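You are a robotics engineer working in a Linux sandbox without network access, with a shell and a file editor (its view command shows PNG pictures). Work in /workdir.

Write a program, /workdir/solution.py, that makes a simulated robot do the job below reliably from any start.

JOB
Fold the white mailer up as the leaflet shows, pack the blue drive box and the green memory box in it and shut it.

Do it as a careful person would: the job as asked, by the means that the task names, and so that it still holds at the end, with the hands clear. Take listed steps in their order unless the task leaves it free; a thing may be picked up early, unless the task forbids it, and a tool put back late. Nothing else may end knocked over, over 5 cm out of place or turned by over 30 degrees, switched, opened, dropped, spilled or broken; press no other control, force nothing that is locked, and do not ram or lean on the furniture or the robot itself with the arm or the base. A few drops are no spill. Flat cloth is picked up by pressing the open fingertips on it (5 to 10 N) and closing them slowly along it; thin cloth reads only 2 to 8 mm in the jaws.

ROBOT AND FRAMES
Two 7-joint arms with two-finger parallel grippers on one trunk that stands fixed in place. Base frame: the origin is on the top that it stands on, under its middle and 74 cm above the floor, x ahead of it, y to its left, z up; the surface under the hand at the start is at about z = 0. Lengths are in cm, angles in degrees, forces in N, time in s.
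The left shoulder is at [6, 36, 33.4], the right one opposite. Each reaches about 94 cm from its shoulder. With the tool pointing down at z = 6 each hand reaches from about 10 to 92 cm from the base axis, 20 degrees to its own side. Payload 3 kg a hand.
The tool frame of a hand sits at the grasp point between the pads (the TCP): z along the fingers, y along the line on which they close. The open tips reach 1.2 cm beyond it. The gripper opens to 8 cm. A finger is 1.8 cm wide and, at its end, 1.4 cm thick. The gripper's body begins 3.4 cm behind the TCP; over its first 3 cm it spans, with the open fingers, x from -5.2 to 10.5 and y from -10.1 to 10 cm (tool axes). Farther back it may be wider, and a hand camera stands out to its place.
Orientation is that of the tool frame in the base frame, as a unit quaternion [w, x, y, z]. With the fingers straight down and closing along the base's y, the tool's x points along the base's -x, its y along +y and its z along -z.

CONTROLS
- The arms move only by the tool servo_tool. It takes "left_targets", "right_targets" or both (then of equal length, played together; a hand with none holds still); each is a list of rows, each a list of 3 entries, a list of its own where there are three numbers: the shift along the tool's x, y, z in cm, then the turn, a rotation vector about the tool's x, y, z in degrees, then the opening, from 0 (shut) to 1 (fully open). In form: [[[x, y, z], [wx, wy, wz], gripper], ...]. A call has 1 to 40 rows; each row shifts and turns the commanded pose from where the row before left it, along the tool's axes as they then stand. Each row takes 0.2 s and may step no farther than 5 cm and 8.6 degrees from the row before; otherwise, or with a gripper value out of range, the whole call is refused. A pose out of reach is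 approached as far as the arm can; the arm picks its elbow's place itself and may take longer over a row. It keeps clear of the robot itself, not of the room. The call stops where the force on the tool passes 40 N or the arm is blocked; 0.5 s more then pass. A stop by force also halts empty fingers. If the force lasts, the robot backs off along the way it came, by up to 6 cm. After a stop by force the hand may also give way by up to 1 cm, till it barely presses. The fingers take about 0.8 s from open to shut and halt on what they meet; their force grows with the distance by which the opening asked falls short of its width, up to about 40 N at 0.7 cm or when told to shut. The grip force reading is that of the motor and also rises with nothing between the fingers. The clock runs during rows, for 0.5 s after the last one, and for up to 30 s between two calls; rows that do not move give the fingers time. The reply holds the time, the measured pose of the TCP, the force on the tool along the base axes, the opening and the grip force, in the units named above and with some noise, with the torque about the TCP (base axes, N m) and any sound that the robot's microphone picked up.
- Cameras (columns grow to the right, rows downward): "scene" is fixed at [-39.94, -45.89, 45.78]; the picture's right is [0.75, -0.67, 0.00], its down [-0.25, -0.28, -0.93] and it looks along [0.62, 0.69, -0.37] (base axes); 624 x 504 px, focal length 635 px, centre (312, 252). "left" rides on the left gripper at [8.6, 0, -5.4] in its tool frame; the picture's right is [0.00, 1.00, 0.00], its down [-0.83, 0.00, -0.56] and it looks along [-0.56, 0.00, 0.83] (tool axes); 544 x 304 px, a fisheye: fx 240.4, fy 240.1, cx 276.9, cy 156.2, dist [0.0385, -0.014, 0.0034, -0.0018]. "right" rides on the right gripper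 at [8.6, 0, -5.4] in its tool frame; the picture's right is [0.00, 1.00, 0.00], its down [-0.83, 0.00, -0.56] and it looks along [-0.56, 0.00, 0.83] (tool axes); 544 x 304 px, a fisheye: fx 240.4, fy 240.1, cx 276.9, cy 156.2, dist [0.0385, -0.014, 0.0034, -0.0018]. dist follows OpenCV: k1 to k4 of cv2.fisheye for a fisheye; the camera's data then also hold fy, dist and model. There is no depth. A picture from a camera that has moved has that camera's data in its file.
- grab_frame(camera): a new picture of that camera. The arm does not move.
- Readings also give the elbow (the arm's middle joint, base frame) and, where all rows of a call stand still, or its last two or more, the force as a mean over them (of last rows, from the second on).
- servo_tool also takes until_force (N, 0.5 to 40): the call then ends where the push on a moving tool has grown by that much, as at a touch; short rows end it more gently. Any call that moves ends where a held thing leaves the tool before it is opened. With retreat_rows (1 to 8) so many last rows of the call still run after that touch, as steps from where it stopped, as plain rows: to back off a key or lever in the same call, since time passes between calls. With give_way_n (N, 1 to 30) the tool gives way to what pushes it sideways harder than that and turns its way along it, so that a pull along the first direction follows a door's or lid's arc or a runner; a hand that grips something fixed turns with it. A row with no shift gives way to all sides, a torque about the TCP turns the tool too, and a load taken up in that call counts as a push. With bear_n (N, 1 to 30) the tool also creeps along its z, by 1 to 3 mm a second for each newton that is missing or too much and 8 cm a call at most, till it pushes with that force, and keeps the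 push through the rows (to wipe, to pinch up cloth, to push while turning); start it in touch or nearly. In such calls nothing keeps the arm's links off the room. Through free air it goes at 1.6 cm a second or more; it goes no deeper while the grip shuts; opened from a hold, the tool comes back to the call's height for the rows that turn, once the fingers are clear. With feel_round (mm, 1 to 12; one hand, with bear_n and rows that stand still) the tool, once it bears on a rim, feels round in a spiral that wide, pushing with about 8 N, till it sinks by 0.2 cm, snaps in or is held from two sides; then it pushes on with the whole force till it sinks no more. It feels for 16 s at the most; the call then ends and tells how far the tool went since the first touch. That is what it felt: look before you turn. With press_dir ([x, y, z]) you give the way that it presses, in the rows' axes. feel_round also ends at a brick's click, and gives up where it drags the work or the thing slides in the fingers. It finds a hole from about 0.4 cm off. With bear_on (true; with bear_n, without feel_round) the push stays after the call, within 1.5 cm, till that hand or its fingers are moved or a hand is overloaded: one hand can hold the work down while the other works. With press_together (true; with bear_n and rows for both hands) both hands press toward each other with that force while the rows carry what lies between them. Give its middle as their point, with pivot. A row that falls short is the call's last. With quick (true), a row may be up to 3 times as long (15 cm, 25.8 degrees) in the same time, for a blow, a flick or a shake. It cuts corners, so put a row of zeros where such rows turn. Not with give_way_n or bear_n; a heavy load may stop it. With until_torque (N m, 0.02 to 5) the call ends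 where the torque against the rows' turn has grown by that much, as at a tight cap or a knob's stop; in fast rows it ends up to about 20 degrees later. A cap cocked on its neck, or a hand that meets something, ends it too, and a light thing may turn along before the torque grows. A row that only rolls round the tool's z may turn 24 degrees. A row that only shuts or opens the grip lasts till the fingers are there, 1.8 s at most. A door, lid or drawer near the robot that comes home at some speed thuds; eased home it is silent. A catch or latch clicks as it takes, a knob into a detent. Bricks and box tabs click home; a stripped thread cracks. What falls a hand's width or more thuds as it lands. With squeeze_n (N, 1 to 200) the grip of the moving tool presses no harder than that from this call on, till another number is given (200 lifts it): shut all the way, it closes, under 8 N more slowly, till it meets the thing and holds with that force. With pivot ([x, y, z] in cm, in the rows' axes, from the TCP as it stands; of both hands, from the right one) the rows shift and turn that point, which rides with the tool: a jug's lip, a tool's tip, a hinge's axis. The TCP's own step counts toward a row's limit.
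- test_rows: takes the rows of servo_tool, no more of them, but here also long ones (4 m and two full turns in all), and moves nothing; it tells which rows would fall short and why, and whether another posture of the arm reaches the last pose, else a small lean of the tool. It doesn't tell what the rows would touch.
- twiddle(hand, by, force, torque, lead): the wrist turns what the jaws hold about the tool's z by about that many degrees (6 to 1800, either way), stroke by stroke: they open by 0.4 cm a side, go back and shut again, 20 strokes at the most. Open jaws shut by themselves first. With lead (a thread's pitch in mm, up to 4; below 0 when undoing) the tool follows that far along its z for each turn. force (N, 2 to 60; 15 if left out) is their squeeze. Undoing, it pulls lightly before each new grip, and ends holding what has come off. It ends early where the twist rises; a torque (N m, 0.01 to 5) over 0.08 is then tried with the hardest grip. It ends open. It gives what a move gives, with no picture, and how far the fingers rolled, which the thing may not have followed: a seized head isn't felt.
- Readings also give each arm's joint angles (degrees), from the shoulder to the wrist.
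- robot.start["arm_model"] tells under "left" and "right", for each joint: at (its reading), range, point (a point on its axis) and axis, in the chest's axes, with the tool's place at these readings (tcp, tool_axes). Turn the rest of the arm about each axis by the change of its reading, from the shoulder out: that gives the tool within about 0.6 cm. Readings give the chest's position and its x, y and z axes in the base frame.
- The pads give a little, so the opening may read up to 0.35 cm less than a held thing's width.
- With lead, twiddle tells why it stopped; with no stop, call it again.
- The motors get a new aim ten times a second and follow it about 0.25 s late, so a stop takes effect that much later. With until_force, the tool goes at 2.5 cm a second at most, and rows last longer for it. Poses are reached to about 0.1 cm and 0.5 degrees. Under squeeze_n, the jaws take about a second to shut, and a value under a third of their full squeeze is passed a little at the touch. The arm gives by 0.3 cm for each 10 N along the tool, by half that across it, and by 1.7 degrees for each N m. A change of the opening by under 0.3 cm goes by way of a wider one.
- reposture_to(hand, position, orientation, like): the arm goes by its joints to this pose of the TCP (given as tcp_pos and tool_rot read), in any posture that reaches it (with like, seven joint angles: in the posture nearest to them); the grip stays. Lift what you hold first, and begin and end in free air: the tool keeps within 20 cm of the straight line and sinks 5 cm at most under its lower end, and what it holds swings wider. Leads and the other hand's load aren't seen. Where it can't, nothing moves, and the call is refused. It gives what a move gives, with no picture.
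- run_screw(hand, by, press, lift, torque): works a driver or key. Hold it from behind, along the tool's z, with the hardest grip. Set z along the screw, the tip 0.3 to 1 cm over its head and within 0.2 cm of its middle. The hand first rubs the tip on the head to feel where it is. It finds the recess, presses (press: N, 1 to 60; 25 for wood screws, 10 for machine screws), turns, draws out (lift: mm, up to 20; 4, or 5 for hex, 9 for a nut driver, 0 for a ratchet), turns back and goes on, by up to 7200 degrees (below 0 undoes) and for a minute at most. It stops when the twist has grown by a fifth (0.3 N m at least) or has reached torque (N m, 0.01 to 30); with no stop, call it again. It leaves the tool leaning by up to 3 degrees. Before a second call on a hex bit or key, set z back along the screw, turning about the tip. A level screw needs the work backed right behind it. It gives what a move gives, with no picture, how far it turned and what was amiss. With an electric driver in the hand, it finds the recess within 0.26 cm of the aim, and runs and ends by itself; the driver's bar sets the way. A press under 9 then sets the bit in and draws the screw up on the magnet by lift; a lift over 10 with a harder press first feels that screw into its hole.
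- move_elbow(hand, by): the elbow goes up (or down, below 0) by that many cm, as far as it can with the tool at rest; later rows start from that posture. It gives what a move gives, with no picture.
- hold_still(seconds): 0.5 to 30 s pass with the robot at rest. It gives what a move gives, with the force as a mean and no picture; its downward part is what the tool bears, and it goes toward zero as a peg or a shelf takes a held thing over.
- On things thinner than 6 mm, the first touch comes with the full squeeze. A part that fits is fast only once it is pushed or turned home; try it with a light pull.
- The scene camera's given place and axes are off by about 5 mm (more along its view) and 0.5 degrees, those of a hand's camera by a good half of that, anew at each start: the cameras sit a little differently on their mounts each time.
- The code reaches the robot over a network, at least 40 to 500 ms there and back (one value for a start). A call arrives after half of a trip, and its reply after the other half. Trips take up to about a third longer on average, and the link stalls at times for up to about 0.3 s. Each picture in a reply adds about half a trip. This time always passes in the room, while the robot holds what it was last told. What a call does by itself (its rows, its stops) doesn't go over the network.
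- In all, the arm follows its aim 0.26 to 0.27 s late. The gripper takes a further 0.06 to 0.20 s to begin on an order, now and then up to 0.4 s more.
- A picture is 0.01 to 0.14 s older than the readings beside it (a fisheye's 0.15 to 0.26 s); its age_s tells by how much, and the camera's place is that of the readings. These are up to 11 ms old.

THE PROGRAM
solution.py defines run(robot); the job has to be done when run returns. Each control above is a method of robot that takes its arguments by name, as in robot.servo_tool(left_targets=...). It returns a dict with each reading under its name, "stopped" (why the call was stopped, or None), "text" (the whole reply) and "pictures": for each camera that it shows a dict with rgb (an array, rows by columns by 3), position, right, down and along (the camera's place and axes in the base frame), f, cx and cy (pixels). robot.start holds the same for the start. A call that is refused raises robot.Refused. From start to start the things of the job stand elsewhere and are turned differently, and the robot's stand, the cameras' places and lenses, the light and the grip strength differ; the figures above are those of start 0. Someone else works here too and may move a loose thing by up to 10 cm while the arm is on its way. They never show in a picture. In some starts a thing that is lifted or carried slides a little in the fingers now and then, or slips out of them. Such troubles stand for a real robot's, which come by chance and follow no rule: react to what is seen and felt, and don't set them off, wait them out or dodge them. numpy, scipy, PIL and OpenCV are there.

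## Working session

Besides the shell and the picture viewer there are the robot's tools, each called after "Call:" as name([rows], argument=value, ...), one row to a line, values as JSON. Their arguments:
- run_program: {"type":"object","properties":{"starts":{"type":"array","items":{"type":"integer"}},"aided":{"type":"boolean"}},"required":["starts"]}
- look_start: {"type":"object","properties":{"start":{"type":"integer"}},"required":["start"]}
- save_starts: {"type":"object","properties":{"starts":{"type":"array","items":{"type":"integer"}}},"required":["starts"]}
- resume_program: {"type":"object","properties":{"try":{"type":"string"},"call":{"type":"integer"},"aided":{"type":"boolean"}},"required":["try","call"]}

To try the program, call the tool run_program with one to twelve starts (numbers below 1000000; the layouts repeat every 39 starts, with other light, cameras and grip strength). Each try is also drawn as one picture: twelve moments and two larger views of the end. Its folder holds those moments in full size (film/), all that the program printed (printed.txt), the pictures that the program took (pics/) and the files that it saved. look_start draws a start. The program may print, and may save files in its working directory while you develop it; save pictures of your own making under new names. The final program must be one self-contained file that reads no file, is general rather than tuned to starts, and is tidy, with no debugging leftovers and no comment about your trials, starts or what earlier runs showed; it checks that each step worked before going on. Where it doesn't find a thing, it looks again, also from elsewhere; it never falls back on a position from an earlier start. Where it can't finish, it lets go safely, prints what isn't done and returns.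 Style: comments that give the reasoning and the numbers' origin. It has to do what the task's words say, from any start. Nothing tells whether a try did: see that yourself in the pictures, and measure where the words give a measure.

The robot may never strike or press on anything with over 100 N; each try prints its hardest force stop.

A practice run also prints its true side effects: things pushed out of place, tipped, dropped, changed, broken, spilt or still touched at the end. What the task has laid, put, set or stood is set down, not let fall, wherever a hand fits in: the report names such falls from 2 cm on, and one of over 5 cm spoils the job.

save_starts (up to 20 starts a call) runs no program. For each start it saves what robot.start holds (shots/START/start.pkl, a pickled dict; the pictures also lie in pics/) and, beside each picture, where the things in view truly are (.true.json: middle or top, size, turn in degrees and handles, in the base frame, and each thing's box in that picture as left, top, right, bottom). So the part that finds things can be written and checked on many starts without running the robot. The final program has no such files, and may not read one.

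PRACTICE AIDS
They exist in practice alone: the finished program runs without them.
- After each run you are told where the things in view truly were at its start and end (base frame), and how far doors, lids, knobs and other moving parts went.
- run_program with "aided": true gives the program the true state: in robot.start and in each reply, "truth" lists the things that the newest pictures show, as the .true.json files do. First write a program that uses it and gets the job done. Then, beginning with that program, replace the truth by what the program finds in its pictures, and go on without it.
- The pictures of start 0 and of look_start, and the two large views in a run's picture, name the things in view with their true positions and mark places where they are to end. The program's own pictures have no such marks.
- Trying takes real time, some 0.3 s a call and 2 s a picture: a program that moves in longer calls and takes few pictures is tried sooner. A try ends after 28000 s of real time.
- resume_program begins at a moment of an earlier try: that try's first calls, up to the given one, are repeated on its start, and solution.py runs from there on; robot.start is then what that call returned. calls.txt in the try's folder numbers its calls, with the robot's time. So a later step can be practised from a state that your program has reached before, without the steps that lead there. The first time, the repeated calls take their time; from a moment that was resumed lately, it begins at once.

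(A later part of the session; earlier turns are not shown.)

```bash
cd /workdir && cat src/h_bench.py; cat devrt.py
```

```text
# ---------------------------------------------------------------- working at the table

def camera_over(x, y, z, yaw):
    """The tool's pose with its camera here, looking straight down."""
    return shift(x, y, z) @ rz(yaw + 90) @ rx(180) @ inverse(CAMERA_MOUNT)


def poses_of(frame, stroke):
    return [frame @ way.pose for way in stroke]


class Plan(NamedTuple):
    rating: float  # the least room that the arms have on their way
    frame: np.ndarray = None
    hand: str = None
    stroke: list = None
    hold: list = None
    starts: dict = None  # for each hand, one or more postures to begin in


def best_of(plans, enough=2):
    """The first plan that has room enough, or else the best."""
    best = Plan(-np.inf)
    for plan in plans:
        best = max(best, plan, key=lambda p: p[0])
        if best[0] > enough:
            break
    return best


class Bench:
    """What is known of the table and the things on it, and moves that keep clear of them."""

    def __init__(self, rig):
        self.rig, self.cameras = rig, {hand: Camera() for hand in HANDS}
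        self.mailer, self.boxes = None, {}
        self.table = self.free = None            # cells of GRID
        self.fixed = cKDTree(GRID.reshape(-1, 3) + (0, 0, 20))  # till it has looked, it stays high
        self.rest, self.surveys = {}, 0
        for hand in HANDS:
            choices = postures(hand, camera_over(27, 44 * SIDE[hand], 46, 0))
            self.rest[hand] = choices[np.abs(choices[:, [2, 4]]).sum(1).argmin()]

    # ------------------------------------------------------------ planning

    def room(self, other_arm, bodies=None):
        bodies = bodies or [body for body in (self.mailer, *self.boxes.values()) if body]
        points = np.concatenate([np.zeros((1, 3))] + [body.points() for body in bodies])
        return Room(self.fixed, points, other_arm)

    def tracks(self, hand, poses, bodies=None):
        """Rated ways along the poses while the other arm rests."""
        resting = whole_arm(OTHER[hand], self.rest[OTHER[hand]], 8)
        return rated_tracks(hand, self.room(resting, bodies), poses)

    def plan(self, frame, hand, stroke, hold=None, bodies=None):
        """The best postures for a stroke, during which the other hand may keep up a hold."""
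        works, ratings = self.tracks(hand, poses_of(frame, stroke), bodies)
        best = Plan(-np.inf, frame, hand, stroke, hold)
        if len(works) and not hold:
            good = ratings >= min(ratings[0] - 0.3, 1.6)
            return best._replace(rating=ratings[0], starts={hand: works[good, 0]})
        if len(works):
            holder = OTHER[hand]
            holds, hold_ratings = self.tracks(holder, poses_of(frame, hold), bodies)
            for track, rating in zip(works, ratings):
                if rating <= best.rating or not len(holds):
                    break
                swept = whole_arm(hand, track[::2]).reshape(-1, 4)
                apart = np.minimum(gap(whole_arm(holder, holds[:, -1]), swept),
                                   gap(whole_arm(holder, holds[:, 0]), whole_arm(hand, track[0])))
                both = np.minimum(np.minimum(apart, rating), hold_ratings)
                if both.max() > best.rating:
                    starts = {hand: track[0], holder: holds[both.argmax(), 0]}
                    best = best._replace(rating=both.max(), starts=starts)
        return best

    # ------------------------------------------------------------ moving

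    def is_resting(self, hand):
        return np.abs(self.rig.joints(hand) - self.rest[hand]).max() < 10

    def route(self, hand, joints):
        """A way to the nearest of these postures, or else to the first."""
        room, now = self.room(self.rig.balls(OTHER[hand])), self.rig.joints(hand)
        joints = np.atleast_2d(joints)
        routes = [Route(hand, room, now, joints[k], self.rig.width(hand))
                  for k in dict.fromkeys((norm(joints - now).argmin(), 0))
                  if gap(whole_arm(hand, joints[k]), room.other_arm)[0] > -0.5]
        ways = (route.search(*effort) for effort in ((2.5, 100), (1.5, 250), (0.6, 400)) for route in routes)
        return next(filter(None, ways), None)

    def try_travel(self, hand, joints):
        """The robot refuses a leg now and then; another route is then drawn."""
        for _ in range(4):
            corners = self.route(hand, joints)
            if not corners or all(self.rig.reposture(hand, corner) for corner in corners):
                return bool(corners)
        return False

    def travel(self, hand, joints):
        other = OTHER[hand]
        if not (self.try_travel(hand, joints)
                or self.try_travel(other, self.rest[other]) and self.try_travel(hand, joints)):
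            raise Mishap("the %s arm found no free way" % hand)

    def retire(self, hand):
        if not self.is_resting(hand):
            self.travel(hand, self.rest[hand])

    def take_places(self, plan):
        if plan.rating < -0.5:
            raise Mishap("the arms have no room for the stroke")
        if not plan.hold:
            self.retire(OTHER[plan.hand])
        for hand in sorted(plan.starts, key=self.is_resting):
            self.travel(hand, plan.starts[hand])

    def carry_out(self, plan):
        holder, frame = OTHER[plan.hand], plan.frame
        self.take_places(plan)
        if plan.hold:
            self.rig.perform(holder, frame, plan.hold)
        self.rig.perform(plan.hand, frame, plan.stroke)
        if plan.hold:
            self.let_go(holder, plan.hold)
            self.rig.perform(holder, frame, plan.hold[:1])
            self.retire(holder)

    def let_go(self, hand, hold):
        """End a hold gently: a grip opens before it rises, and a press rises before it opens."""
        if hold[-1].opening == 0:
            self.rig.play(hand, [self.rig.aim[hand]._replace(opening=hold[0].opening)] * 3)
        self.rig.nudge(hand, (0, 0, 0.8), 0.3)

    def back_off(self):
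        """Let go of whatever is held, and rise clear of it."""
        for hand in HANDS:
            if self.rig.pose(hand)[2, 3] < 22:
                opening = min(self.rig.width(hand) + 1.5, 8)
                self.rig.play(hand, [Way(self.rig.pose(hand), opening)] * 2)
                self.rig.nudge(hand, -5 * self.rig.pose(hand)[:3, 2] + (0, 0, 2))

    # ------------------------------------------------------------ looking

    def snap(self, hand):
        balls = np.concatenate([self.rig.balls(hand), self.rig.balls(OTHER[hand]), FIXED_BALLS])
        view = View(self.rig.picture(hand), self.cameras[hand], balls * (1, 1, 1, 1.15))
        if self.free is not None:  # an outline tells nothing unless the table is behind it
            view.clear &= sample(np.float32(self.free), (view.ground - GRID[0, 0])[..., 1::-1]) > 0.9
            view.classify()
        return view

    def view(self, hand, poses):
        """Take a picture from whichever of these poses is the easiest to get to."""
        choices = []
        for pose in poses:
            tracks, ratings = self.tracks(hand, [pose])
            way = np.abs(tracks[:, 0] - self.rig.joints(hand)).max(1)
            choices += zip(ratings - way / 200, tracks[:, 0])
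        self.retire(OTHER[hand])
        self.travel(hand, max(choices, key=lambda choice: choice[0])[1])
        return self.snap(hand)

    def view_over(self, x, y, z=37):
        hand = min(HANDS, key=lambda h: 36 * self.is_resting(h) - SIDE[h] * y)
        return self.view(hand, [camera_over(max(x, 17), y, z, yaw) for yaw in range(-90, 91, 45)])

    def survey(self):
        """Look over the whole table with both hands, each time from other places."""
        views = []
        dx, dy, dz = ((0, 0, 0), (6, 8, 4), (10, -6, 8))[self.surveys % 3]
        self.surveys += 1
        for hand in HANDS:
            self.retire(hand)
        for hand in HANDS:
            self.retire(OTHER[hand])
            views.append(self.snap(hand))
            for x, y, yaw in ((16, 16, 0), (20, 0, -90)):
                pose = camera_over(x + dx, (y + dy) * SIDE[hand], 36 + dz, yaw * SIDE[hand])
                views.append(self.view(hand, [pose]))
        return views

    def get_acquainted(self):
        views = self.survey()
        for camera in self.cameras.values():
            learn_table(camera, views)
        for view in views:
            view.classify()
        mailer, seen = calibrate(find_blank(views), views, self.cameras.values())
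        self.table, bare = find_table(views)
        within_reach = self.table & (np.abs(GRID[..., 0] - 20) < 27)
        boxes = {colour: find_box(colour, views, [mailer], within_reach) for colour in BOXES}
        if seen < 0.7 or None in boxes.values():
            raise Mishap("the mailer and the two boxes were not all seen")
        self.mailer, self.boxes = mailer, boxes
        known = footprint(np.concatenate([body.points() for body in (mailer, *boxes.values())]), 2)
        others = self.table & plan_view(views, lambda view: view.thing)[1] & ~bare & ~known
        others &= ~footprint(FIXED_BALLS, 11)
        others = cv2.morphologyEx(others.astype(np.uint8), cv2.MORPH_OPEN, disc(2)) > 0
        self.free = self.table & ~others
        self.fixed = cKDTree(obstacle_points(others))

    def spot_box(self, colour, views, radius):
        near = norm(GRID - self.boxes[colour].frame[:3, 3]) < radius
        others = [self.mailer] + [box for name, box in self.boxes.items() if name != colour]
        box = find_box(colour, views, others, self.free & near)
        self.boxes[colour] = box or self.boxes[colour]
        return box is not None

    def look(self, believed=None, unsure=None):
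        """See where the mailer is and how it is folded, starting from what is believed."""
        self.mailer = believed or self.mailer
        x, y, _ = apply(self.mailer.frame, (0, 1, 0))
        views, guess = [], self.mailer
        for dx, dy in ((0, 0), (6, 10), (6, -10)):
            views.append(self.view_over(x + dx, y + dy))
            if dx:  # the first look has failed, so somebody may have moved it
                guess = max((self.mailer.moved(*step) for step in product(
                    range(-12, 13, 4), range(-12, 13, 4), range(-40, 41, 20))),
                    key=lambda body: agreement(views, body))
            mailer, seen = fit_mailer(guess, views, unsure or {})
            if seen > 0.7:
                self.mailer = mailer
                for colour in self.boxes:
                    self.spot_box(colour, views, 13)
                return views
            unsure = {name: (0, 100) for name in BLANK if name != "bottom"} if dx else unsure
        raise Mishap("the mailer does not look as it should")


"""development runtime: loads src/*.py into one namespace and adds logging"""
import glob,time,pickle,os
for _f in sorted(glob.glob(os.environ.get('SRC','/workdir/src')+'/*.py')): exec(compile(open(_f).read(),_f,'exec'))
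np.set_printoptions(precision=1,suppress=True,linewidth=200)
LOG=open('log.txt','w');ST=open('states.pkl','wb')
def log(*a): print(*a,file=LOG,flush=True)
SH={'back wall':'back','front wall':'front','lid':'lid','tuck flap':'tuck'}
for _s,_n in((1,'right'),(-1,'left')):
    for _a,_b in(('back ear',)*2,('front ear',)*2,('inner wall','inner'),('outer wall','outer'),('wall top','top'),('lid wing','wing')): SH[f'{_n} {_a}']=(_b,_s)
def short(k): return k[:1].upper() if isinstance(k,str) else 'lr'[k[1]>0]+''.join(w[0] for w in k[0].split())
class Spy:
    N=0
    def __init__(s,robot,n=0):
        s.r=robot;s.start=robot.start;s.Refused=robot.Refused;s.n=n;s.T={};s.ang={};s.last=s.start
        if 'left_tcp_pos' not in s.start: s.start=s.hold_still(seconds=.5)
        s.note(s.start)
    def note(s,r):
        for t in r.get('truth',[]):
            s.T[t['name']]=t
            if 'now' in t: s.ang[SH[t['name'][13:]]]=t['now']
    def M(s): t=s.T['white mailer'];return on_table(*t['centre'][:2],t['yaw'])
    def __getattr__(s,name):
        def f(**kw):
            try: r=getattr(s.r,name)(**kw)
            except s.Refused as e: log('  REFUSED',str(e)[:60],*([kw['hand'],s.last[kw['hand']+'_joint angles'],np.round(kw['like']).tolist(),s.last[OTHER[kw['hand']]+'_joint angles']] if 'like' in kw else []));raise
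            s.n+=1;Spy.N=s.n;s.note(r)
            if name=='grab_frame':
                pickle.dump(dict(pic=r['pictures'][kw['camera']],cam=kw['camera'],r={k:v for k,v in s.last.items() if k!='pictures'},T=dict(s.T),ang=dict(s.ang)),open(f'pic{s.n:03d}.pkl','wb'))
            elif 'left_tcp_pos' in r:
                s.last=r;pickle.dump({'n':s.n,**{k:v for k,v in r.items() if k!='pictures'}},ST);ST.flush()
                if name=='reposture_to' and np.abs(vec(*kw['like'])-r[kw['hand']+'_joint angles']).max()>8: log('  posture',vec(*kw['like']),r[kw['hand']+'_joint angles'])
                for l in r['text'].split('\n'):
                    if not l.startswith(('time','left_','right_','chest','left joints allow','right joints allow','stops so far','hardest press')): log(f'  {s.n}>>',l[:130])
            return r
        return f
def A(d): return ' '.join(f'{short(k)}{v:.0f}' for k,v in d.items() if abs(v)>2.5)
class Dev(Job):
    def __init__(s,robot,n=0):
        s.spy=Spy(robot,n);Job.__init__(s,Rig(s.spy));s.verbose=False
        rig=s.rig;feel=rig.feel
        def f(h,d,F):
            o=feel(h,d,F);s.felt.append(f'{h[0]}{F:.0f}:{o@d:.2f}');return o
        rig.feel=f;s.felt=[]
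    def show(s,tag='',hs=HANDS):
        M=s.mailer.frame;I=inverse(M);r=s.rig;t=s.spy.T.get('white mailer')
        log(s.spy.n,tag,*[f'{h[0]}:{(I@r.pose(h)@shift(0,0,TIP))[:3,3]} F{(r.force(h)@M[:3,:3]).round()} w{r.width(h):.1f}' for h in hs if r.pose(h)[2,3]<26],*([spot_of(I@s.spy.M()) if norm(spot_of(I@s.spy.M())/(1,1,4))>.4 else '',f"tilt{t['tilt']}" if t['tilt'] else '',s.delta()] if t else []))
    def once(s): s.attempt=lambda w,step,done,look,tries=1: Job.attempt(s,w,step,done,look,tries)
    def delta(s):
        o=vars(s).setdefault('shown',dict(s.mailer.angles));d={k:v for k,v in s.spy.ang.items() if abs(v-o[k])>2.5};o.update(d);return ' '.join(f'{short(k)}{v:.0f}' for k,v in d.items())
    def look(s,*a,**k):
        try: o=Job.look(s,*a,**k)
        finally:
            m=s.mailer;t=s.spy.T.get('white mailer')
            log(s.spy.n,f't{s.rig.reading["time"]:.0f}',*s.felt,'see',spot_of(m.frame),A({k:v for k,v in m.angles.items() if abs(v-getattr(s,'old',{}).get(k,0))>2}),*(['| true',spot_of(inverse(m.frame)@s.spy.M()),' '.join(f'{short(k)}{v:.0f}' for k,v in s.spy.ang.items() if abs(v-m.angles[k])>3.5)] if t else []));s.felt=[];s.old=m.angles
        s.save();return o
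    def save(s): pickle.dump(dict(cams={h:vars(c) for h,c in s.cameras.items()},m=(s.mailer.frame,s.mailer.angles),boxes={c:b.frame for c,b in s.boxes.items()},rest={k:v for k,v in vars(s).items() if k in('table','free','fixed','packed','zone')}),open(f'job{s.spy.n}.pkl','wb'))
    def load(s,f):
        d=pickle.load(open(f,'rb'));vars(s).update(d['rest']);s.mailer=Body(BLANK,*d['m']);s.boxes={c:Body(BOXES[c],F) for c,F in d['boxes'].items()};s.old=s.mailer.angles
        for h in HANDS: vars(s.cameras[h]).update(d['cams'][h])
    def take_places(s,p): s.felt.append(f'{p.hand} {p.rating:.1f}');Job.take_places(s,p)
    def transfer(s,c,p):
        log(s.spy.n,'<transfer',c,p.taking.hand,f'{p.rating:.1f} tilt{acos(-p.taking.stroke[0].pose[2,2]):.0f}',spot_of(p.taking.frame).round(),spot_of(p.putting.frame).round());Job.transfer(s,c,p)
    def draw_out(s,c): log(s.spy.n,'<drag',c,spot_of(s.boxes[c].frame).round());Job.draw_out(s,c)
    def attempt(s,what,step,*a,**k):
        n=[0]
        def st():
            n[0]+=1
            if n[0]>1 and what[:4] not in('movi','pack','sett'): log('! again',s.spy.n,what)
            step()
        Job.attempt(s,what,st,*a,**k)
    def trace(s,every=3):
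        "log after every few waypoints"
        rig=s.rig;play=Rig.play.__get__(rig)
        def f(h,ways):
            if len(ways)==1: return play(h,ways)
            cut=[k for k in range(1,len(ways)) if ways[k].opening!=ways[k-1].opening or not np.allclose(ways[k].pose,ways[k-1].pose)][every-1::every]
            for a,b in zip([0]+cut,cut+[len(ways)]):
                play(h,ways[a:b])
                if ways: s.show(f'w{b-1} o{rig.force(OTHER[h])[2]:.0f}',[h])
        rig.play=f if every else play
def resume(robot,run,n):
    j=Dev(robot,n);j.load(glob.glob(f'/workdir/runs/{run}*/job{n}.pkl')[0]);return j
def guard(f):
    def run(robot):
        global print
        import traceback,builtins
        print=lambda *a,**k: builtins.print(*a,**k) if k else log('!',Spy.N,*[str(x)[:110] for x in a])
        try: f(robot)
        except Exception as e: log('CRASH',repr(e),[(x.name,x.lineno) for x in traceback.extract_tb(e.__traceback__)[-5:]])
    return run
```

```bash
cd /workdir && cat src/i_move.py
```

```text
# ---------------------------------------------------------------- moving the work

MIDDLE, MEAN_RADIUS = vec(0, 5.5, 0), 13  # of the blank's area, which decide how it slides


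def spot_of(frame):
    return vec(frame[0, 3], frame[1, 3], atan2(frame[1, 0], frame[0, 0]))


def way_to(frame, spot):
    """From a frame on the table to a spot (x, y, yaw), turning the short way."""
    way = spot - spot_of(frame)
    return vec(way[0], way[1], wrap(way[2]))


def frames_along(frame, spots):
    frames = [frame]
    for spot in spots:
        start, way = spot_of(frames[-1]), way_to(frames[-1], spot)
        count = int(max(norm(way[:2]) / 4, abs(way[2]) / 12)) + 1
        frames += [on_table(*start + way * k / count) for k in range(1, count + 1)]
    return frames


def slide(point, move):
    """How the flat blank moves when this point of it is taken along by a fingertip."""
    motion = np.eye(4)
    for _ in range(10):
        lever = motion[:3, :3] @ (point - MIDDLE)
        angle = np.degrees(np.cross(lever, move / 10)[2] / (MEAN_RADIUS ** 2 + lever @ lever))
        motion = shift(*move / 10) @ motion @ shift(*point) @ rz(angle) @ shift(*-point)
    return motion


def flights(hand, start, end):
    """Ways for a load from one pose to another, on arcs round the shoulder.  (reposture_to often
    refuses a loaded hand, and would swing the load high and wide.)"""
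    def polar(pose, point=(0, 0, 0)):
        x, y, z = apply(pose, point) - foot
        return np.hypot(x, y), atan2(y, x), z

    foot, wrist = SHOULDER * MIRROR[hand] * (1, 1, 0), (0, 0, -HAND_LENGTH)
    rotation = step_between(start, end)[1]
    long_way = -np.copysign(360, start[2, :3] @ rotation)
    for rise, bulge, spin in product((2, 8, 18), (0, -5, 5, -10), (0, long_way)):
        ways = []
        for t, (radius, bearing, z) in zip(np.linspace(0, 1, 11), np.linspace(polar(start), polar(end), 11)):
            pose = rz(spin * t) @ start @ turn(rotation * t)
            radius += bulge * sin(180 * t)
            pose[:3, 3] = foot + (radius * cos(bearing), radius * sin(bearing), z + rise * sin(180 * t))
            # Close to the shoulder the hand leans, so that its wrist stays 31 cm out.
            lean = np.clip(3 * (31 - polar(pose, wrist)[0]), 0, 45 * abs(sin(180 * t)))
            pose[:3, :3] = (rz(bearing) @ ry(lean) @ rz(-bearing) @ pose)[:3, :3]
            ways.append(Way(pose, 0, 2))
        yield ways


class Transfer(NamedTuple):
    """A plan for taking a box, carrying it and putting it down."""
    rating: float
    taking: Plan
    flight: list
    putting: Plan


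class Mover(Bench):
    """Brings the mailer and the boxes to other places."""

    def is_on_table(self, frame, points):
        return not np.any(footprint(apply(frame, points), 1) & ~self.free)

    def room_for(self, mailer):
        """Free space round the mailer.  Flat card slides under the robot's feet."""
        points = mailer.points()
        raised = np.insert(points[points[:, 2] > 0.8], 3, 0, 1)
        return min(self.fixed.query(points, distance_upper_bound=5)[0].min(),
                   gap(raised, FIXED_BALLS) if len(raised) else 5)

    def slides(self, spot):
        """Ways to bring the flat blank nearer to the spot: its motion, and strokes that make it."""
        frame = self.mailer.frame
        for x, y in [(0, y) for y in (-8, -3, 1, 3.5, 5.5, 8, 11, 15, 20, 24)] + [
                (x, y) for x in (-6, 6) for y in (3, 5.5, 8)] + [(-15, 2), (15, 2)]:
            point = vec(x, y, CARD)
            move = apply(inverse(frame) @ on_table(*spot), point) - point
            if self.is_on_table(frame, [point, point + 1.2 * move]):
                yield slide(point, move), [drag(point, rz(yaw) @ attitude(1, 0, lean, 15), move)
                                           for lean in (2, 14, -14) for yaw in range(0, 360, 90)]
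        angle = np.clip(way_to(frame, spot)[2], -30, 30)
        s = np.copysign(1, angle)
        for point, push in (((18, -4.9 * s), (0, s)), ((-18, 4.9 * s), (0, -s)),
                            ((7.15 * s, 23.8), (-s, 0)), ((12.55 * s, 17.5), (-s, 0))):
            # Pushed on a far edge, it turns about a point on the other side of its middle.
            point, push = vec(*point, 0), vec(*push, 0)
            lever = np.cross(push, np.cross(point - MIDDLE, push))
            pivot = shift(*MIDDLE - lever * MEAN_RADIUS ** 2 / (lever @ lever))
            motions = [pivot @ rz(a) @ inverse(pivot) for a in np.linspace(0, angle, 5)]
            path = [point - 2.2 * push] + [apply(motion, point - 1.1 * push) for motion in motions]
            heading = atan2(push[1], push[0]) + angle / 2
            if self.is_on_table(frame, path):
                yield motions[-1], [shove(path, rz(heading) @ attitude(1, swivel, 6, 3))
                                    for swivel in (0, 180)]

    def slide_plans(self, spot):
        def rest_of_way(option):
            way = way_to(frame @ option[0], spot)
            return norm(way[:2]) + 3 * abs(way[2])  # a shift is more easily made than a turn

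        frame = self.mailer.frame
        least_room = min(self.room_for(self.mailer) - 0.3, 0.7)
        for motion, strokes in sorted(self.slides(spot), key=rest_of_way):
            if (rest_of_way([motion]) < rest_of_way([np.eye(4)]) - 0.4
                    and self.room_for(self.mailer.at(frame @ motion)) > least_room):
                plan = best_of(self.plan(frame, hand, stroke) for stroke in strokes for hand in HANDS)
                yield plan.rating, plan, frames_along(frame, [spot_of(frame @ motion)])

    def carry_plans(self, spot):
        frame, angles = self.mailer.frame, self.mailer.angles
        frames, detour = frames_along(frame, [spot]), vec(0, 0, 0)
        for k in range(1, len(frames) - 1):  # bend the way round whatever stands near it
            detour = max((detour + (x, y, 0) for x, y in product(range(-2, 3), repeat=2)),
                         key=lambda d: min(self.room_for(self.mailer.at(shift(*d) @ frames[k])), 2.5)
                         - norm(d) / 20)
            frames[k] = shift(*detour) @ frames[k]
        if angles["inner", 1] > 45:
            grips = [take_front(-2.5 * np.copysign(1, side * lean), attitude(side, 0, lean), angles["front"])
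                     for lean in (0, 15, -15) for side in (1, -1)]
            grips += [take_side(side, 8) for side in (1, -1)
                      if angles["inner", side] > 45 > angles["wing", side]]
        else:
            grips = [take_ear(side, end, angles[wall], pitch, swivel)
                     for pitch, swivel, (wall, end), side in product(
                         (20, 0, -20), (-90, 90), (("front", -1), ("back", 1)), (1, -1))
                     if angles[wall + " ear", side] > 70
                     and (pitch >= 0 or wall == "front" or angles["back"] < 10)]
        for share in (1, 0.7, 0.4):
            part = frames[:max(round(share * len(frames)), 2)]
            plan = best_of(self.plan(frame, hand, carry(grip, inverse(frame) @ part[1:]))
                           for grip in grips for hand in HANDS)
            yield plan.rating, plan, part

    def plan_move(self, spot):
        """One stroke that brings the mailer nearer to the spot, and the frames it goes through."""
        has_handle = any(self.mailer.angles["back ear", side] > 70 for side in (1, -1))
        best = best_of((self.carry_plans if has_handle else self.slide_plans)(spot), enough=1)
        if best[0] < -0.5:
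            raise Mishap("no hand has room to move the mailer")
        return best[1:]

    # ------------------------------------------------------------ the two boxes

    def search_box(self, colour):
        x, y, _ = self.boxes[colour].frame[:3, 3]
        if not (self.spot_box(colour, [self.view_over(x, y)], 16)
                or self.spot_box(colour, self.survey(), 100)):
            raise Unfinished("finding the %s box" % colour)

    def bystanders(self, colour, mailer):
        """What a hand that handles this box has to keep clear of; flat card is no hindrance."""
        bodies = [mailer] + [box for name, box in self.boxes.items() if name != colour]
        points = np.concatenate([POST_BALLS[:1, :3]] + [body.points() for body in bodies])
        return Room(self.fixed, points[points[:, 2] > 0.7], np.zeros(0))

    def plan_beside(self, room, frame, hand, stroke):
        """A plan for a stroke on which the hand touches nothing of this room."""
        free = room.round_hand(poses_of(frame, stroke), max(way.opening for way in stroke)) + 1
        plan = self.plan(frame, hand, stroke) if free > 1 else Plan(-np.inf)
        return plan._replace(rating=min(plan.rating, free))

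    def pick_plans(self, frame, room, tilts, least=1):
        """A box close under a shoulder is out of that arm's reach unless the hand is tilted."""
        hands = sorted(HANDS, key=lambda hand: -SIDE[hand] * frame[1, 3])
        for hand, tilt, half_turn in product(hands, tilts, (0, 180)):
            along = 2.5 * sin(tilt) * cos(half_turn)
            plan = self.plan_beside(room, frame, hand, pick(along, rz(half_turn) @ ry(180 + tilt)))
            if plan.rating > least:
                yield plan

    def transfer_plans(self, colour, taking, putting, mailer):
        """Ways to join two plans.  A box may slip, so it had better stay over the bare table."""
        def strays(flight):
            return sum(not self.is_on_table(way.pose, [(0, 0, 0)]) for way in flight)

        hand, room = taking.hand, self.bystanders(colour, mailer)
        before, after = poses_of(taking.frame, taking.stroke), poses_of(putting.frame, putting.stroke)
        load = apply(inverse(taking.stroke[3].pose), list(product((-4, -1.3, 1.3, 4), (-1.2, 1.2), [0.8])))
        for flight in sorted(flights(hand, before[-1], after[0]), key=strays):
            poses = poses_of(np.eye(4), flight[1:-1])
            free = room.round_hand(poses, BOX_SIZE[colour][1], np.insert(load, 3, 1.3, 1)) + 0.8
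            if free > 1:
                tracks, ratings = self.tracks(hand, before + poses + after, [mailer])
                for track, rating in zip(tracks[:1], ratings):
                    rating = min(rating, free, 0.8 + 2 / (1 + strays(flight)))
                    yield Transfer(rating, taking._replace(starts={hand: track[0]}), flight, putting)

    def holds(self, hand, colour):
        return abs(self.rig.width(hand) + 0.2 - BOX_SIZE[colour][1]) < 0.6

    def transfer(self, colour, plan):
        _, taking, flight, putting = plan
        hand, planned = taking.hand, taking.frame
        self.rig.play(hand, [self.rig.aim[hand]._replace(opening=8)])
        self.take_places(taking)
        if not self.spot_box(colour, [self.snap(hand)], 6):
            raise Mishap("the box is no longer where it was")
        x, y, yaw = spot_of(inverse(planned) @ self.boxes[colour].frame)
        if np.hypot(x, y) > 2 or abs(wrap(yaw, 180)) > 10:
            raise Mishap("the box has been moved")
        origin = planned @ on_table(x, y, wrap(yaw, 180))
        self.rig.perform(hand, origin, taking.stroke)
        try:
            for leg in (flight[1:4], flight[4:7], flight[7:], []):
                if not self.holds(hand, colour):
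                    raise Mishap("the box is not in the jaws")
                self.rig.play(hand, leg)
                self.boxes[colour] = self.boxes[colour].at(shift(*self.rig.pose(hand)[:2, 3], 0))
            self.rig.perform(hand, putting.frame, putting.stroke)
            self.boxes[colour] = self.boxes[colour].at(putting.frame)
        except Mishap:
            if self.holds(hand, colour):  # it is put back rather than let fall
                flown = np.argmin([norm((way.pose - self.rig.pose(hand))[:2, 3]) for way in flight])
                self.rig.play(hand, flight[flown::-1])
                self.rig.perform(hand, origin, put(taking.stroke[3].pose, BOX_SIZE[colour][1], 3.5))
                self.boxes[colour] = self.boxes[colour].at(origin)
            raise

    def taken_cells(self, colour):
        taken = ~self.free | footprint(POST_BALLS[:1], 6) | footprint(FIXED_BALLS[len(POST_BALLS):], 10)
        for name, box in self.boxes.items():
            taken |= footprint(box.points(), 5) & (name != colour)
        return taken

    def draw_out(self, colour):
        """Drag a box into the open from between the robot's feet, where no hand can grip it."""
        box = self.boxes[colour]
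        top = apply(box.frame, (0, 0, BOX_SIZE[colour][2]))
        taken = self.taken_cells(colour) | footprint(self.mailer.points(), 0)

        def hindrance(move):
            """It should end 32 cm from the shoulders, and a hand's breadth from other things."""
            swept = np.concatenate([box.points() + move * t for t in (0.4, 0.7, 1)])
            reach = min(norm((top + move - SHOULDER * MIRROR[hand])[:2]) for hand in HANDS)
            return (np.sum(taken & footprint(swept, 0)) + max(32 - reach, 0) + norm(move) / 10
                    + max(13 - self.fixed.query(top + move)[0], 0))

        def plan_drag(move):
            strokes = (drag(top, rz(yaw) @ attitude(1, 0, lean, 4), move)
                       for lean in (30, -30, 48, -48, 12) for yaw in range(0, 360, 30))
            plan = best_of(self.plan_beside(room, np.eye(4), hand, stroke)
                           for stroke in strokes for hand in HANDS)
            return plan.rating, plan, move

        room = self.bystanders(colour, self.mailer)
        moves = [length * vec(cos(a), sin(a), 0) for length in (6, 10, 14) for a in range(-105, 106, 15)]
        _, plan, move = best_of(map(plan_drag, sorted(moves, key=hindrance)[:12]), 1)[:3]
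        self.carry_out(plan or Plan(-np.inf))
        self.boxes[colour] = box.at(shift(*move) @ box.frame)
        self.search_box(colour)

    def waiting_places(self, colour, hand, zone):
        """Frames on free table within this hand's reach and outside the zone, the best first."""
        def distance_from(cells):
            return cv2.distanceTransform(np.uint8(~cells), cv2.DIST_L2, 5)

        box, taken = self.boxes[colour], self.taken_cells(colour)
        reach = norm((GRID - SHOULDER * MIRROR[hand])[..., :2])
        # A plain posture reaches no nearer than 30 cm, and the way to the mailer should be short.
        score = np.minimum(distance_from(zone), 6) + np.minimum(distance_from(taken), 7) / 3
        score -= norm(GRID - (33, 20 * SIDE[hand], 0)) / 20 + np.clip((31.5 - reach) / 2, 0, 3)
        score[(distance_from(taken) < 4) | (reach < 22) | (reach > 75) | (GRID[..., 0] < 5)] = 0
        while score.max() > 0.5:
            x, y, _ = best = GRID.reshape(-1, 3)[score.argmax()]
            score[norm(GRID - best) < 5] = 0
            for frame in (on_table(x, y, yaw) for yaw in range(0, 360, 45)):
                if not np.any(footprint(box.at(frame).points(), 1) & (zone | taken)):
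                    yield frame

    def set_aside(self, colour, zone):
        """Put a box where it is out of the way and easily taken, or at least drag it nearer."""
        def plans(taking):
            stroke = put(taking.stroke[3].pose, BOX_SIZE[colour][1], 3.5)
            for frame in islice(self.waiting_places(colour, taking.hand, zone), 24):
                putting = self.plan_beside(room, frame, taking.hand, stroke)
                if putting.rating > 1.5 and any(self.pick_plans(frame, room, (0,), 2)):
                    yield from islice(self.transfer_plans(colour, taking, putting, self.mailer), 6)

        room = self.bystanders(colour, self.mailer)
        takings = self.pick_plans(self.boxes[colour].frame, room, (0, 15, -15, 30, -30, 42, -42))
        plan = best_of((plan for taking in takings for plan in plans(taking)), 1.3)
        if plan.rating < 0.5:
            return self.draw_out(colour)
        self.transfer(colour, plan)
        if not self.spot_box(colour, [self.snap(plan.taking.hand)], 6):
            raise Mishap("the box is not where it was put")
```

```bash
cd /workdir && cat src/f_see.py
```

```text
# ---------------------------------------------------------------- seeing
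# The table is grey-blue, and ratios of colours do not change in shadows.  So things are found
# by their outlines against the table's colour, and models are fitted to these outlines.

CAMERA_MOUNT = shift(8.6, 0, -5.4) @ ry(-34) @ rz(90)  # in the tool frame; x right, y down
GRID = np.mgrid[-30:71.0, -75:76.0, 0:1.0][..., 0].transpose(1, 2, 0)  # the table, cm by cm


def sample(image, pixels):
    pixels = np.asarray(pixels, np.float32)
    flat = pixels.reshape(len(pixels), -1, 2)
    return cv2.remap(image, flat, None, cv2.INTER_LINEAR).reshape(pixels.shape[:-1])


def disc(radius):
    return cv2.getStructuringElement(cv2.MORPH_ELLIPSE, (2 * radius + 1,) * 2)


class Camera:
    """What is learnt about a hand's camera: its mounting error and its colour of the table."""

    def __init__(self):
        self.error, self.table_hue = np.eye(4), None


class View:
    """One picture of a hand's camera, with the parts of the robot that hide things in it."""

    def __init__(self, picture, camera, balls):
        self.picture, self.camera = picture, camera
        self.stated = np.eye(4)
        self.stated[:3] = np.array([picture[k] for k in ("right", "down", "along", "position")]).T
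        self.rgb = cv2.GaussianBlur(picture["rgb"].astype(np.float32), (0, 0), 0.7) + 4
        red, green, blue = np.log(self.rgb).transpose(2, 0, 1)
        self.hue = np.stack([blue - red, green - (blue + red) / 2], -1)
        rays = self.rays()
        self.ground = self.stated[:3, 3] - rays * self.stated[2, 3] / np.minimum(rays[..., 2:], -0.05)
        # The picture's circle ends 60 degrees off its axis.
        self.clear = rays @ self.stated[:3, 2] > cos(57)
        for ball in balls:
            toward = ball[:3] - self.stated[:3, 3]
            self.clear &= rays @ toward < np.sqrt(max(toward @ toward - ball[3] ** 2, 0)) + (
                99 if norm(toward) < ball[3] + 3 else 0)

    def rays(self):
        p = self.picture
        rows, columns = np.indices(self.rgb.shape[:2])
        x, y = (columns - p["cx"]) / p["f"], (rows - p["cy"]) / p["fy"]
        radius = np.hypot(x, y) + 1e-9
        angles = np.linspace(0, 1.4, 200)
        angle = np.interp(radius, self.distorted(angles), angles)
        rays = np.stack([x / radius * np.sin(angle), y / radius * np.sin(angle), np.cos(angle)], -1)
        return rays @ self.stated[:3, :3].T

    def distorted(self, angle):
        return angle * np.polyval([*self.picture["dist"][::-1], 1], angle ** 2)

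    def project(self, points):
        p, pose = self.picture, self.stated @ self.camera.error
        local = (points - pose[:3, 3]) @ pose[:3, :3]
        radius = norm(local[..., :2]) + 1e-9
        scale = self.distorted(np.minimum(np.arctan2(radius, local[..., 2]), 1.45)) / radius
        return local[..., :2] * scale[..., None] * (p["f"], p["fy"]) + (p["cx"], p["cy"])

    def table_hues(self):
        """Hues of what lies in the strip ahead of the robot, most of which is table."""
        strip = (np.abs(self.ground[..., 0] - 19) < 14) & (np.abs(self.ground[..., 1]) < 40)
        return self.hue[strip & self.clear]

    def classify(self):
        blue, green = self.camera.table_hue
        self.off = self.hue - self.camera.table_hue
        # White card lies 0.3 off the table's hue, and the table varies by 0.04.
        self.thing = np.clip((norm(self.off) - 0.07) / 0.14, 0, 1).astype(np.float32)
        # This measure is linear in the light, so blur does not shift its edges.
        table = unit(np.exp(vec(-blue / 2, green, blue / 2)))
        self.contrast = norm(self.rgb - dot(self.rgb, table)[..., None] * table).astype(np.float32)
        self.evidence = (2 * self.thing - 1) * self.clear
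        return self

    def coloured(self, colour):
        """Pixels with the print of the blue or the green box."""
        if colour == "green":
            return (self.off[..., 1] > 0.2) & self.clear
        return (self.off[..., 0] > 0.35) & (self.rgb[..., 2] > 1.15 * self.rgb[..., 1]) & self.clear

    def cover(self, body):
        mask = np.zeros(self.clear.shape, np.uint8)
        for name, panel in body.panels.items():
            layers = np.linspace(-panel.half, panel.half, 2 + int(panel.half * 5))
            rims = apply(body.poses[name], panel.rim + np.outer(layers, (0, 0, 1))[:, None])
            for rim in np.round(self.project(rims) * 8).astype(np.int32):
                cv2.fillPoly(mask, [rim], 1, shift=3)
        return mask

    def edges(self, body, reach):
        """Pair points on the body's outline with the edges seen within `reach` cm of them."""
        index, local, world, across = [], [], [], []
        for k, (name, panel) in enumerate(body.panels.items()):
            pose = body.poses[name]
            sight = apply(inverse(pose), self.stated[:3, 3]) - panel.rim
            normal = unit(np.cross(panel.tangents, sight))
            normal *= np.where(dot(normal, panel.outward) < 0, -1, 1)[:, None]
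            points = panel.rim + np.outer(np.sign(normal[:, 2]), (0, 0, panel.half))
            index.append([k] * len(points))
            local.append(points)
            world.append(apply(pose, points))
            across.append(normal @ pose[:3, :3].T)
        index, local, world, across = map(np.concatenate, (index, local, world, across))
        pixels = self.project(world)
        across = (self.project(world + 0.01 * across) - pixels) / 0.01
        scale, across = norm(across) + 1e-6, unit(across)
        steps = np.arange(-26, 27.0)
        ray = pixels[:, None] + across[:, None] * steps[:, None]
        cover, clear, thing, contrast = (sample(image.astype(np.float32), ray) for image in (
            self.cover(body), self.clear, self.thing, self.contrast))
        outline = (cover[:, 29:33].max(1) == 0) & (clear[:, 24:31].min(1) > 0.9)
        # An edge has the thing on its inner side and the table 3 to 4 pixels farther out.
        fall = contrast[:, 3:-5] - contrast[:, 5:-3]
        steps = steps[4:-4]
        is_edge = ((thing[:, 3:-5] > 0.6) & (np.maximum(thing[:, 7:-1] - 0.3, thing[:, 8:]) < 0.4)
                   & (np.minimum(clear[:, 2:-6], clear[:, 8:]) > 0.9)
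                   & (np.abs(steps) <= np.maximum(reach * scale, 2)[:, None]))
        best = np.argmax(fall * is_edge, 1)
        weight = np.maximum(fall, 1e-6) ** 2 * (np.abs(steps - steps[best][:, None]) <= 2)
        found = pixels + across * (weight @ steps / weight.sum(1))[:, None]
        keep = outline & is_edge.any(1)
        return index[keep], local[keep], found[keep], across[keep], outline.sum()


def refine(model, spread, views, reaches=(1.5, 0.8, 0.4)):
    """Fit model(values), a body, to the edges in the views.  `spread` tells how far each value
    may be from zero.  Returns the body and the share of its outline that was seen."""
    spread = vec(*spread)
    values = 0 * spread

    def misses(values, matches):
        body = model(values)
        poses = np.array([body.poses[name] for name in body.panels])
        result = []
        for view, (index, local, found, across, _) in zip(views, matches):
            world = np.einsum("nij,nj->ni", poses[index, :3, :3], local) + poses[index, :3, 3]
            result.append(dot(view.project(world) - found, across))
        return np.concatenate(result)

    for reach in reaches:
        matches = [view.edges(model(values), reach) for view in views]
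        for _ in range(3):  # Gauss-Newton, with little weight on edges that do not belong
            miss = misses(values, matches)
            slope = np.array([(misses(values + step, matches) - miss) / 0.01
                              for step in np.diag(0.01 * spread)])
            weight = 0.3 / (1 + (miss / (3 * reach)) ** 2)
            values = values - spread * np.linalg.solve(
                slope * weight @ slope.T + np.eye(len(values)),
                slope * weight @ miss + values / spread)
    seen = np.sum(np.abs(misses(values, matches)) < 2.5)
    return model(values), seen / max(sum(match[-1] for match in matches), 20)


def climb(score, body, size):
    """Shift and turn the body, in ever smaller steps, for as long as its score rises."""
    best = score(body)
    while size > 0.3:
        steps = np.diag(vec(1, 1, 3) * size)
        tries = [body.moved(*step) for step in (*steps, *-steps)]
        scores = [score(other) for other in tries]
        if max(scores) > best:
            best, body = max(scores), tries[np.argmax(scores)]
        else:
            size /= 2
    return body


def plan_view(views, image_of, height=0):
    """Mean over the views of image_of(view), seen from above on GRID, and where it was seen."""
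    total = count = 0
    for view in views:
        pixels = view.project(GRID + (0, 0, height))
        clear = sample(view.clear.astype(np.float32), pixels) > 0.99
        total = total + clear * sample(image_of(view).astype(np.float32), pixels)
        count = count + clear
    return (total / np.maximum(count, 1)).astype(np.float32), count > 0


def footprint(points, margin):
    mask = np.zeros(GRID.shape[:2], np.uint8)
    cells = np.round(points[:, :2] - GRID[0, 0, :2]).astype(int)
    mask[tuple(np.clip(cells, 0, np.subtract(mask.shape, 1)).T)] = 1
    return cv2.dilate(mask, disc(margin)) > 0


def find_blank(views):
    """Slide the flat blank's shape, with a rim of table round it, over the whole plan view."""
    plan = np.pad(plan_view(views, lambda view: view.evidence)[0], 31)
    best = (-np.inf,)
    for yaw in range(0, 360, 4):
        shape = np.zeros((63, 63), np.uint8)
        for panel in BLANK.values():
            rim = apply(rz(yaw), panel.rim)[:, 1::-1] + 31
            cv2.fillPoly(shape, [np.round(rim * 8).astype(np.int32)], 1, shift=3)
        rim = cv2.dilate(shape, disc(3)) - shape
        template = (shape / shape.sum() - rim / rim.sum()).astype(np.float32)
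        scores = cv2.matchTemplate(plan, template, cv2.TM_CCORR)
        x, y, _ = GRID.reshape(-1, 3)[scores.argmax()]
        best = max(best, (scores.max(), x, y, yaw))
    return Body(BLANK, on_table(*best[1:]))


def calibrate(mailer, views, cameras):
    """The blank lies still while the cameras move, which reveals how they sit on their mounts."""
    def model(values):
        for camera, error in zip(cameras, values[3:].reshape(-1, 6)):
            camera.error = shift(*error[:3]) @ turn(error[3:])
        return mailer.moved(*values[:3])

    return refine(model, [3, 3, 8] + [0.3] * 6 * len(cameras), views, (2, 1, 0.5, 0.4))


def find_box(colour, views, others, allowed):
    """The box of this colour, lying flat somewhere in the allowed cells of GRID, or None."""
    plan = plan_view(views, lambda view: view.coloured(colour), 1.2)[0] * allowed
    plan = cv2.blur(plan, (5, 5))
    if plan.max() < 0.12:  # the coloured half of the top fills about half of such a window
        return None
    x, y, _ = GRID.reshape(-1, 3)[plan.argmax()]
    views = sorted(views, key=lambda view: norm(view.stated[:3, 3] - (x, y, 0)))
    views = [view for view in views
             if sample(view.clear.astype(np.float32), view.project(vec(x, y, 1)[None]))[0]][:3]
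    gains = []
    for view in views:
        gain = view.evidence.copy()
        for other in others:
            gain[(view.cover(other) > 0) & (gain > 0)] = 0
        gains.append(gain + 2 * view.coloured(colour))

    def score(box):
        return sum(cv2.sumElems(gain * view.cover(box))[0] for view, gain in zip(views, gains))

    tries = [Body(BOXES[colour], on_table(x, y, yaw) @ shift(0, 0.8, 0)) for yaw in range(0, 360, 15)]
    box = climb(score, max(tries, key=score), 2)
    box, seen = refine(lambda values: box.moved(*values), (1, 1, 6), views, (0.8, 0.4))
    return box if seen > 0.4 else None


def learn_table(camera, views):
    """The table is the bluest thing of any size ahead of the robot."""
    hues = np.concatenate([view.table_hues() for view in views if view.camera is camera])
    camera.table_hue = np.median(hues[hues[:, 0] > np.percentile(hues[:, 0], 85) - 0.12], 0)


def find_table(views):
    """The cells of GRID in the table's rectangle, and those where bare table was seen."""
    bare = plan_view(views, lambda view: view.thing < 0.3)[0] > 0.2
    bare = cv2.morphologyEx(bare.astype(np.uint8), cv2.MORPH_OPEN, disc(2))
    _, labels, statistics, _ = cv2.connectedComponentsWithStats(bare)
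    ahead = (np.abs(GRID[..., 0] - 19) < 14) & (np.abs(GRID[..., 1]) < 40)
    parts = [k for k in np.unique(labels[ahead]) if k and statistics[k, cv2.CC_STAT_AREA] > 100]
    cells = GRID[np.isin(labels, parts)]
    low, high = np.percentile(cells, (0.3, 99.7), axis=0)
    return np.all((GRID >= low) & (GRID <= high), -1), bare > 0


def obstacle_points(cells):
    """Points that fill other things on these cells.  Their height can't be seen; they are taken
    to rise away from the robot as steeply and as high as the leaflet on its stand does."""
    image = cells.astype(np.float32)
    depth = sum(sample(image, (GRID - k * unit(GRID) - GRID[0, 0])[..., 1::-1]) for k in range(1, 15))
    return np.concatenate([GRID[cells & (2 * depth >= z)] + (0, 0, z) for z in range(0, 28, 3)])


def agreement(views, body):
    """How much better the body explains the pictures than bare table does."""
    return sum(cv2.sumElems(view.evidence * view.cover(body))[0] for view in views)


def fit_mailer(mailer, views, unsure):
    """Find the mailer near where it is believed to be.  `unsure` maps the creases that may be
    anywhere to their ranges; the others are only let creep a little."""
    def score(body):
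        return agreement(views, body)

    mailer = climb(score, mailer, 4)
    for name, (low, high) in unsure.items():
        # Where the outline does not tell, the believed angle stays.
        believed = mailer.angles[name]
        mailer = max((mailer.folded({name: angle}) for angle in (believed, *range(low, high + 1, 6))),
                     key=lambda body: score(body) - 0.6 * abs(body.angles[name] - believed))
    mailer = climb(score, mailer, 1)
    if mailer.angles["inner", 1] > 75:  # a locked side fixes the walls
        loose = ["lid"] + [name for name in ("tuck", ("wing", 1), ("wing", -1)) if mailer.angles[name] > 5]
    else:
        loose = [name for name in ("front", "back") if mailer.angles[name] > 5]
    loose = list(dict.fromkeys([*loose, *unsure]))

    def model(values):
        angles = {name: mailer.angles[name] + change for name, change in zip(loose, values[3:])}
        return Body(BLANK, mailer.frame @ on_table(*values[:3]), mailer.angles | angles)

    return refine(model, [1, 1, 4] + [6 if name in unsure else 2 for name in loose], views)


def print_inside(view, mailer, colour):
    """How many square cm of this box's print are seen in the open mailer.  Gloss washes the print
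    out there, so it is compared with the card round it."""
    spots = np.mgrid[-7:7.1:0.5, -4.5:4.6:0.5, 2.5:3].reshape(3, -1).T
    channel, least = (0, 0.35) if colour == "blue" else (1, 0.09)
    hues = sample(view.hue[..., channel].copy(), view.project(apply(mailer.frame, spots)))
    return np.sum(hues - np.median(hues) > least) / 4
```

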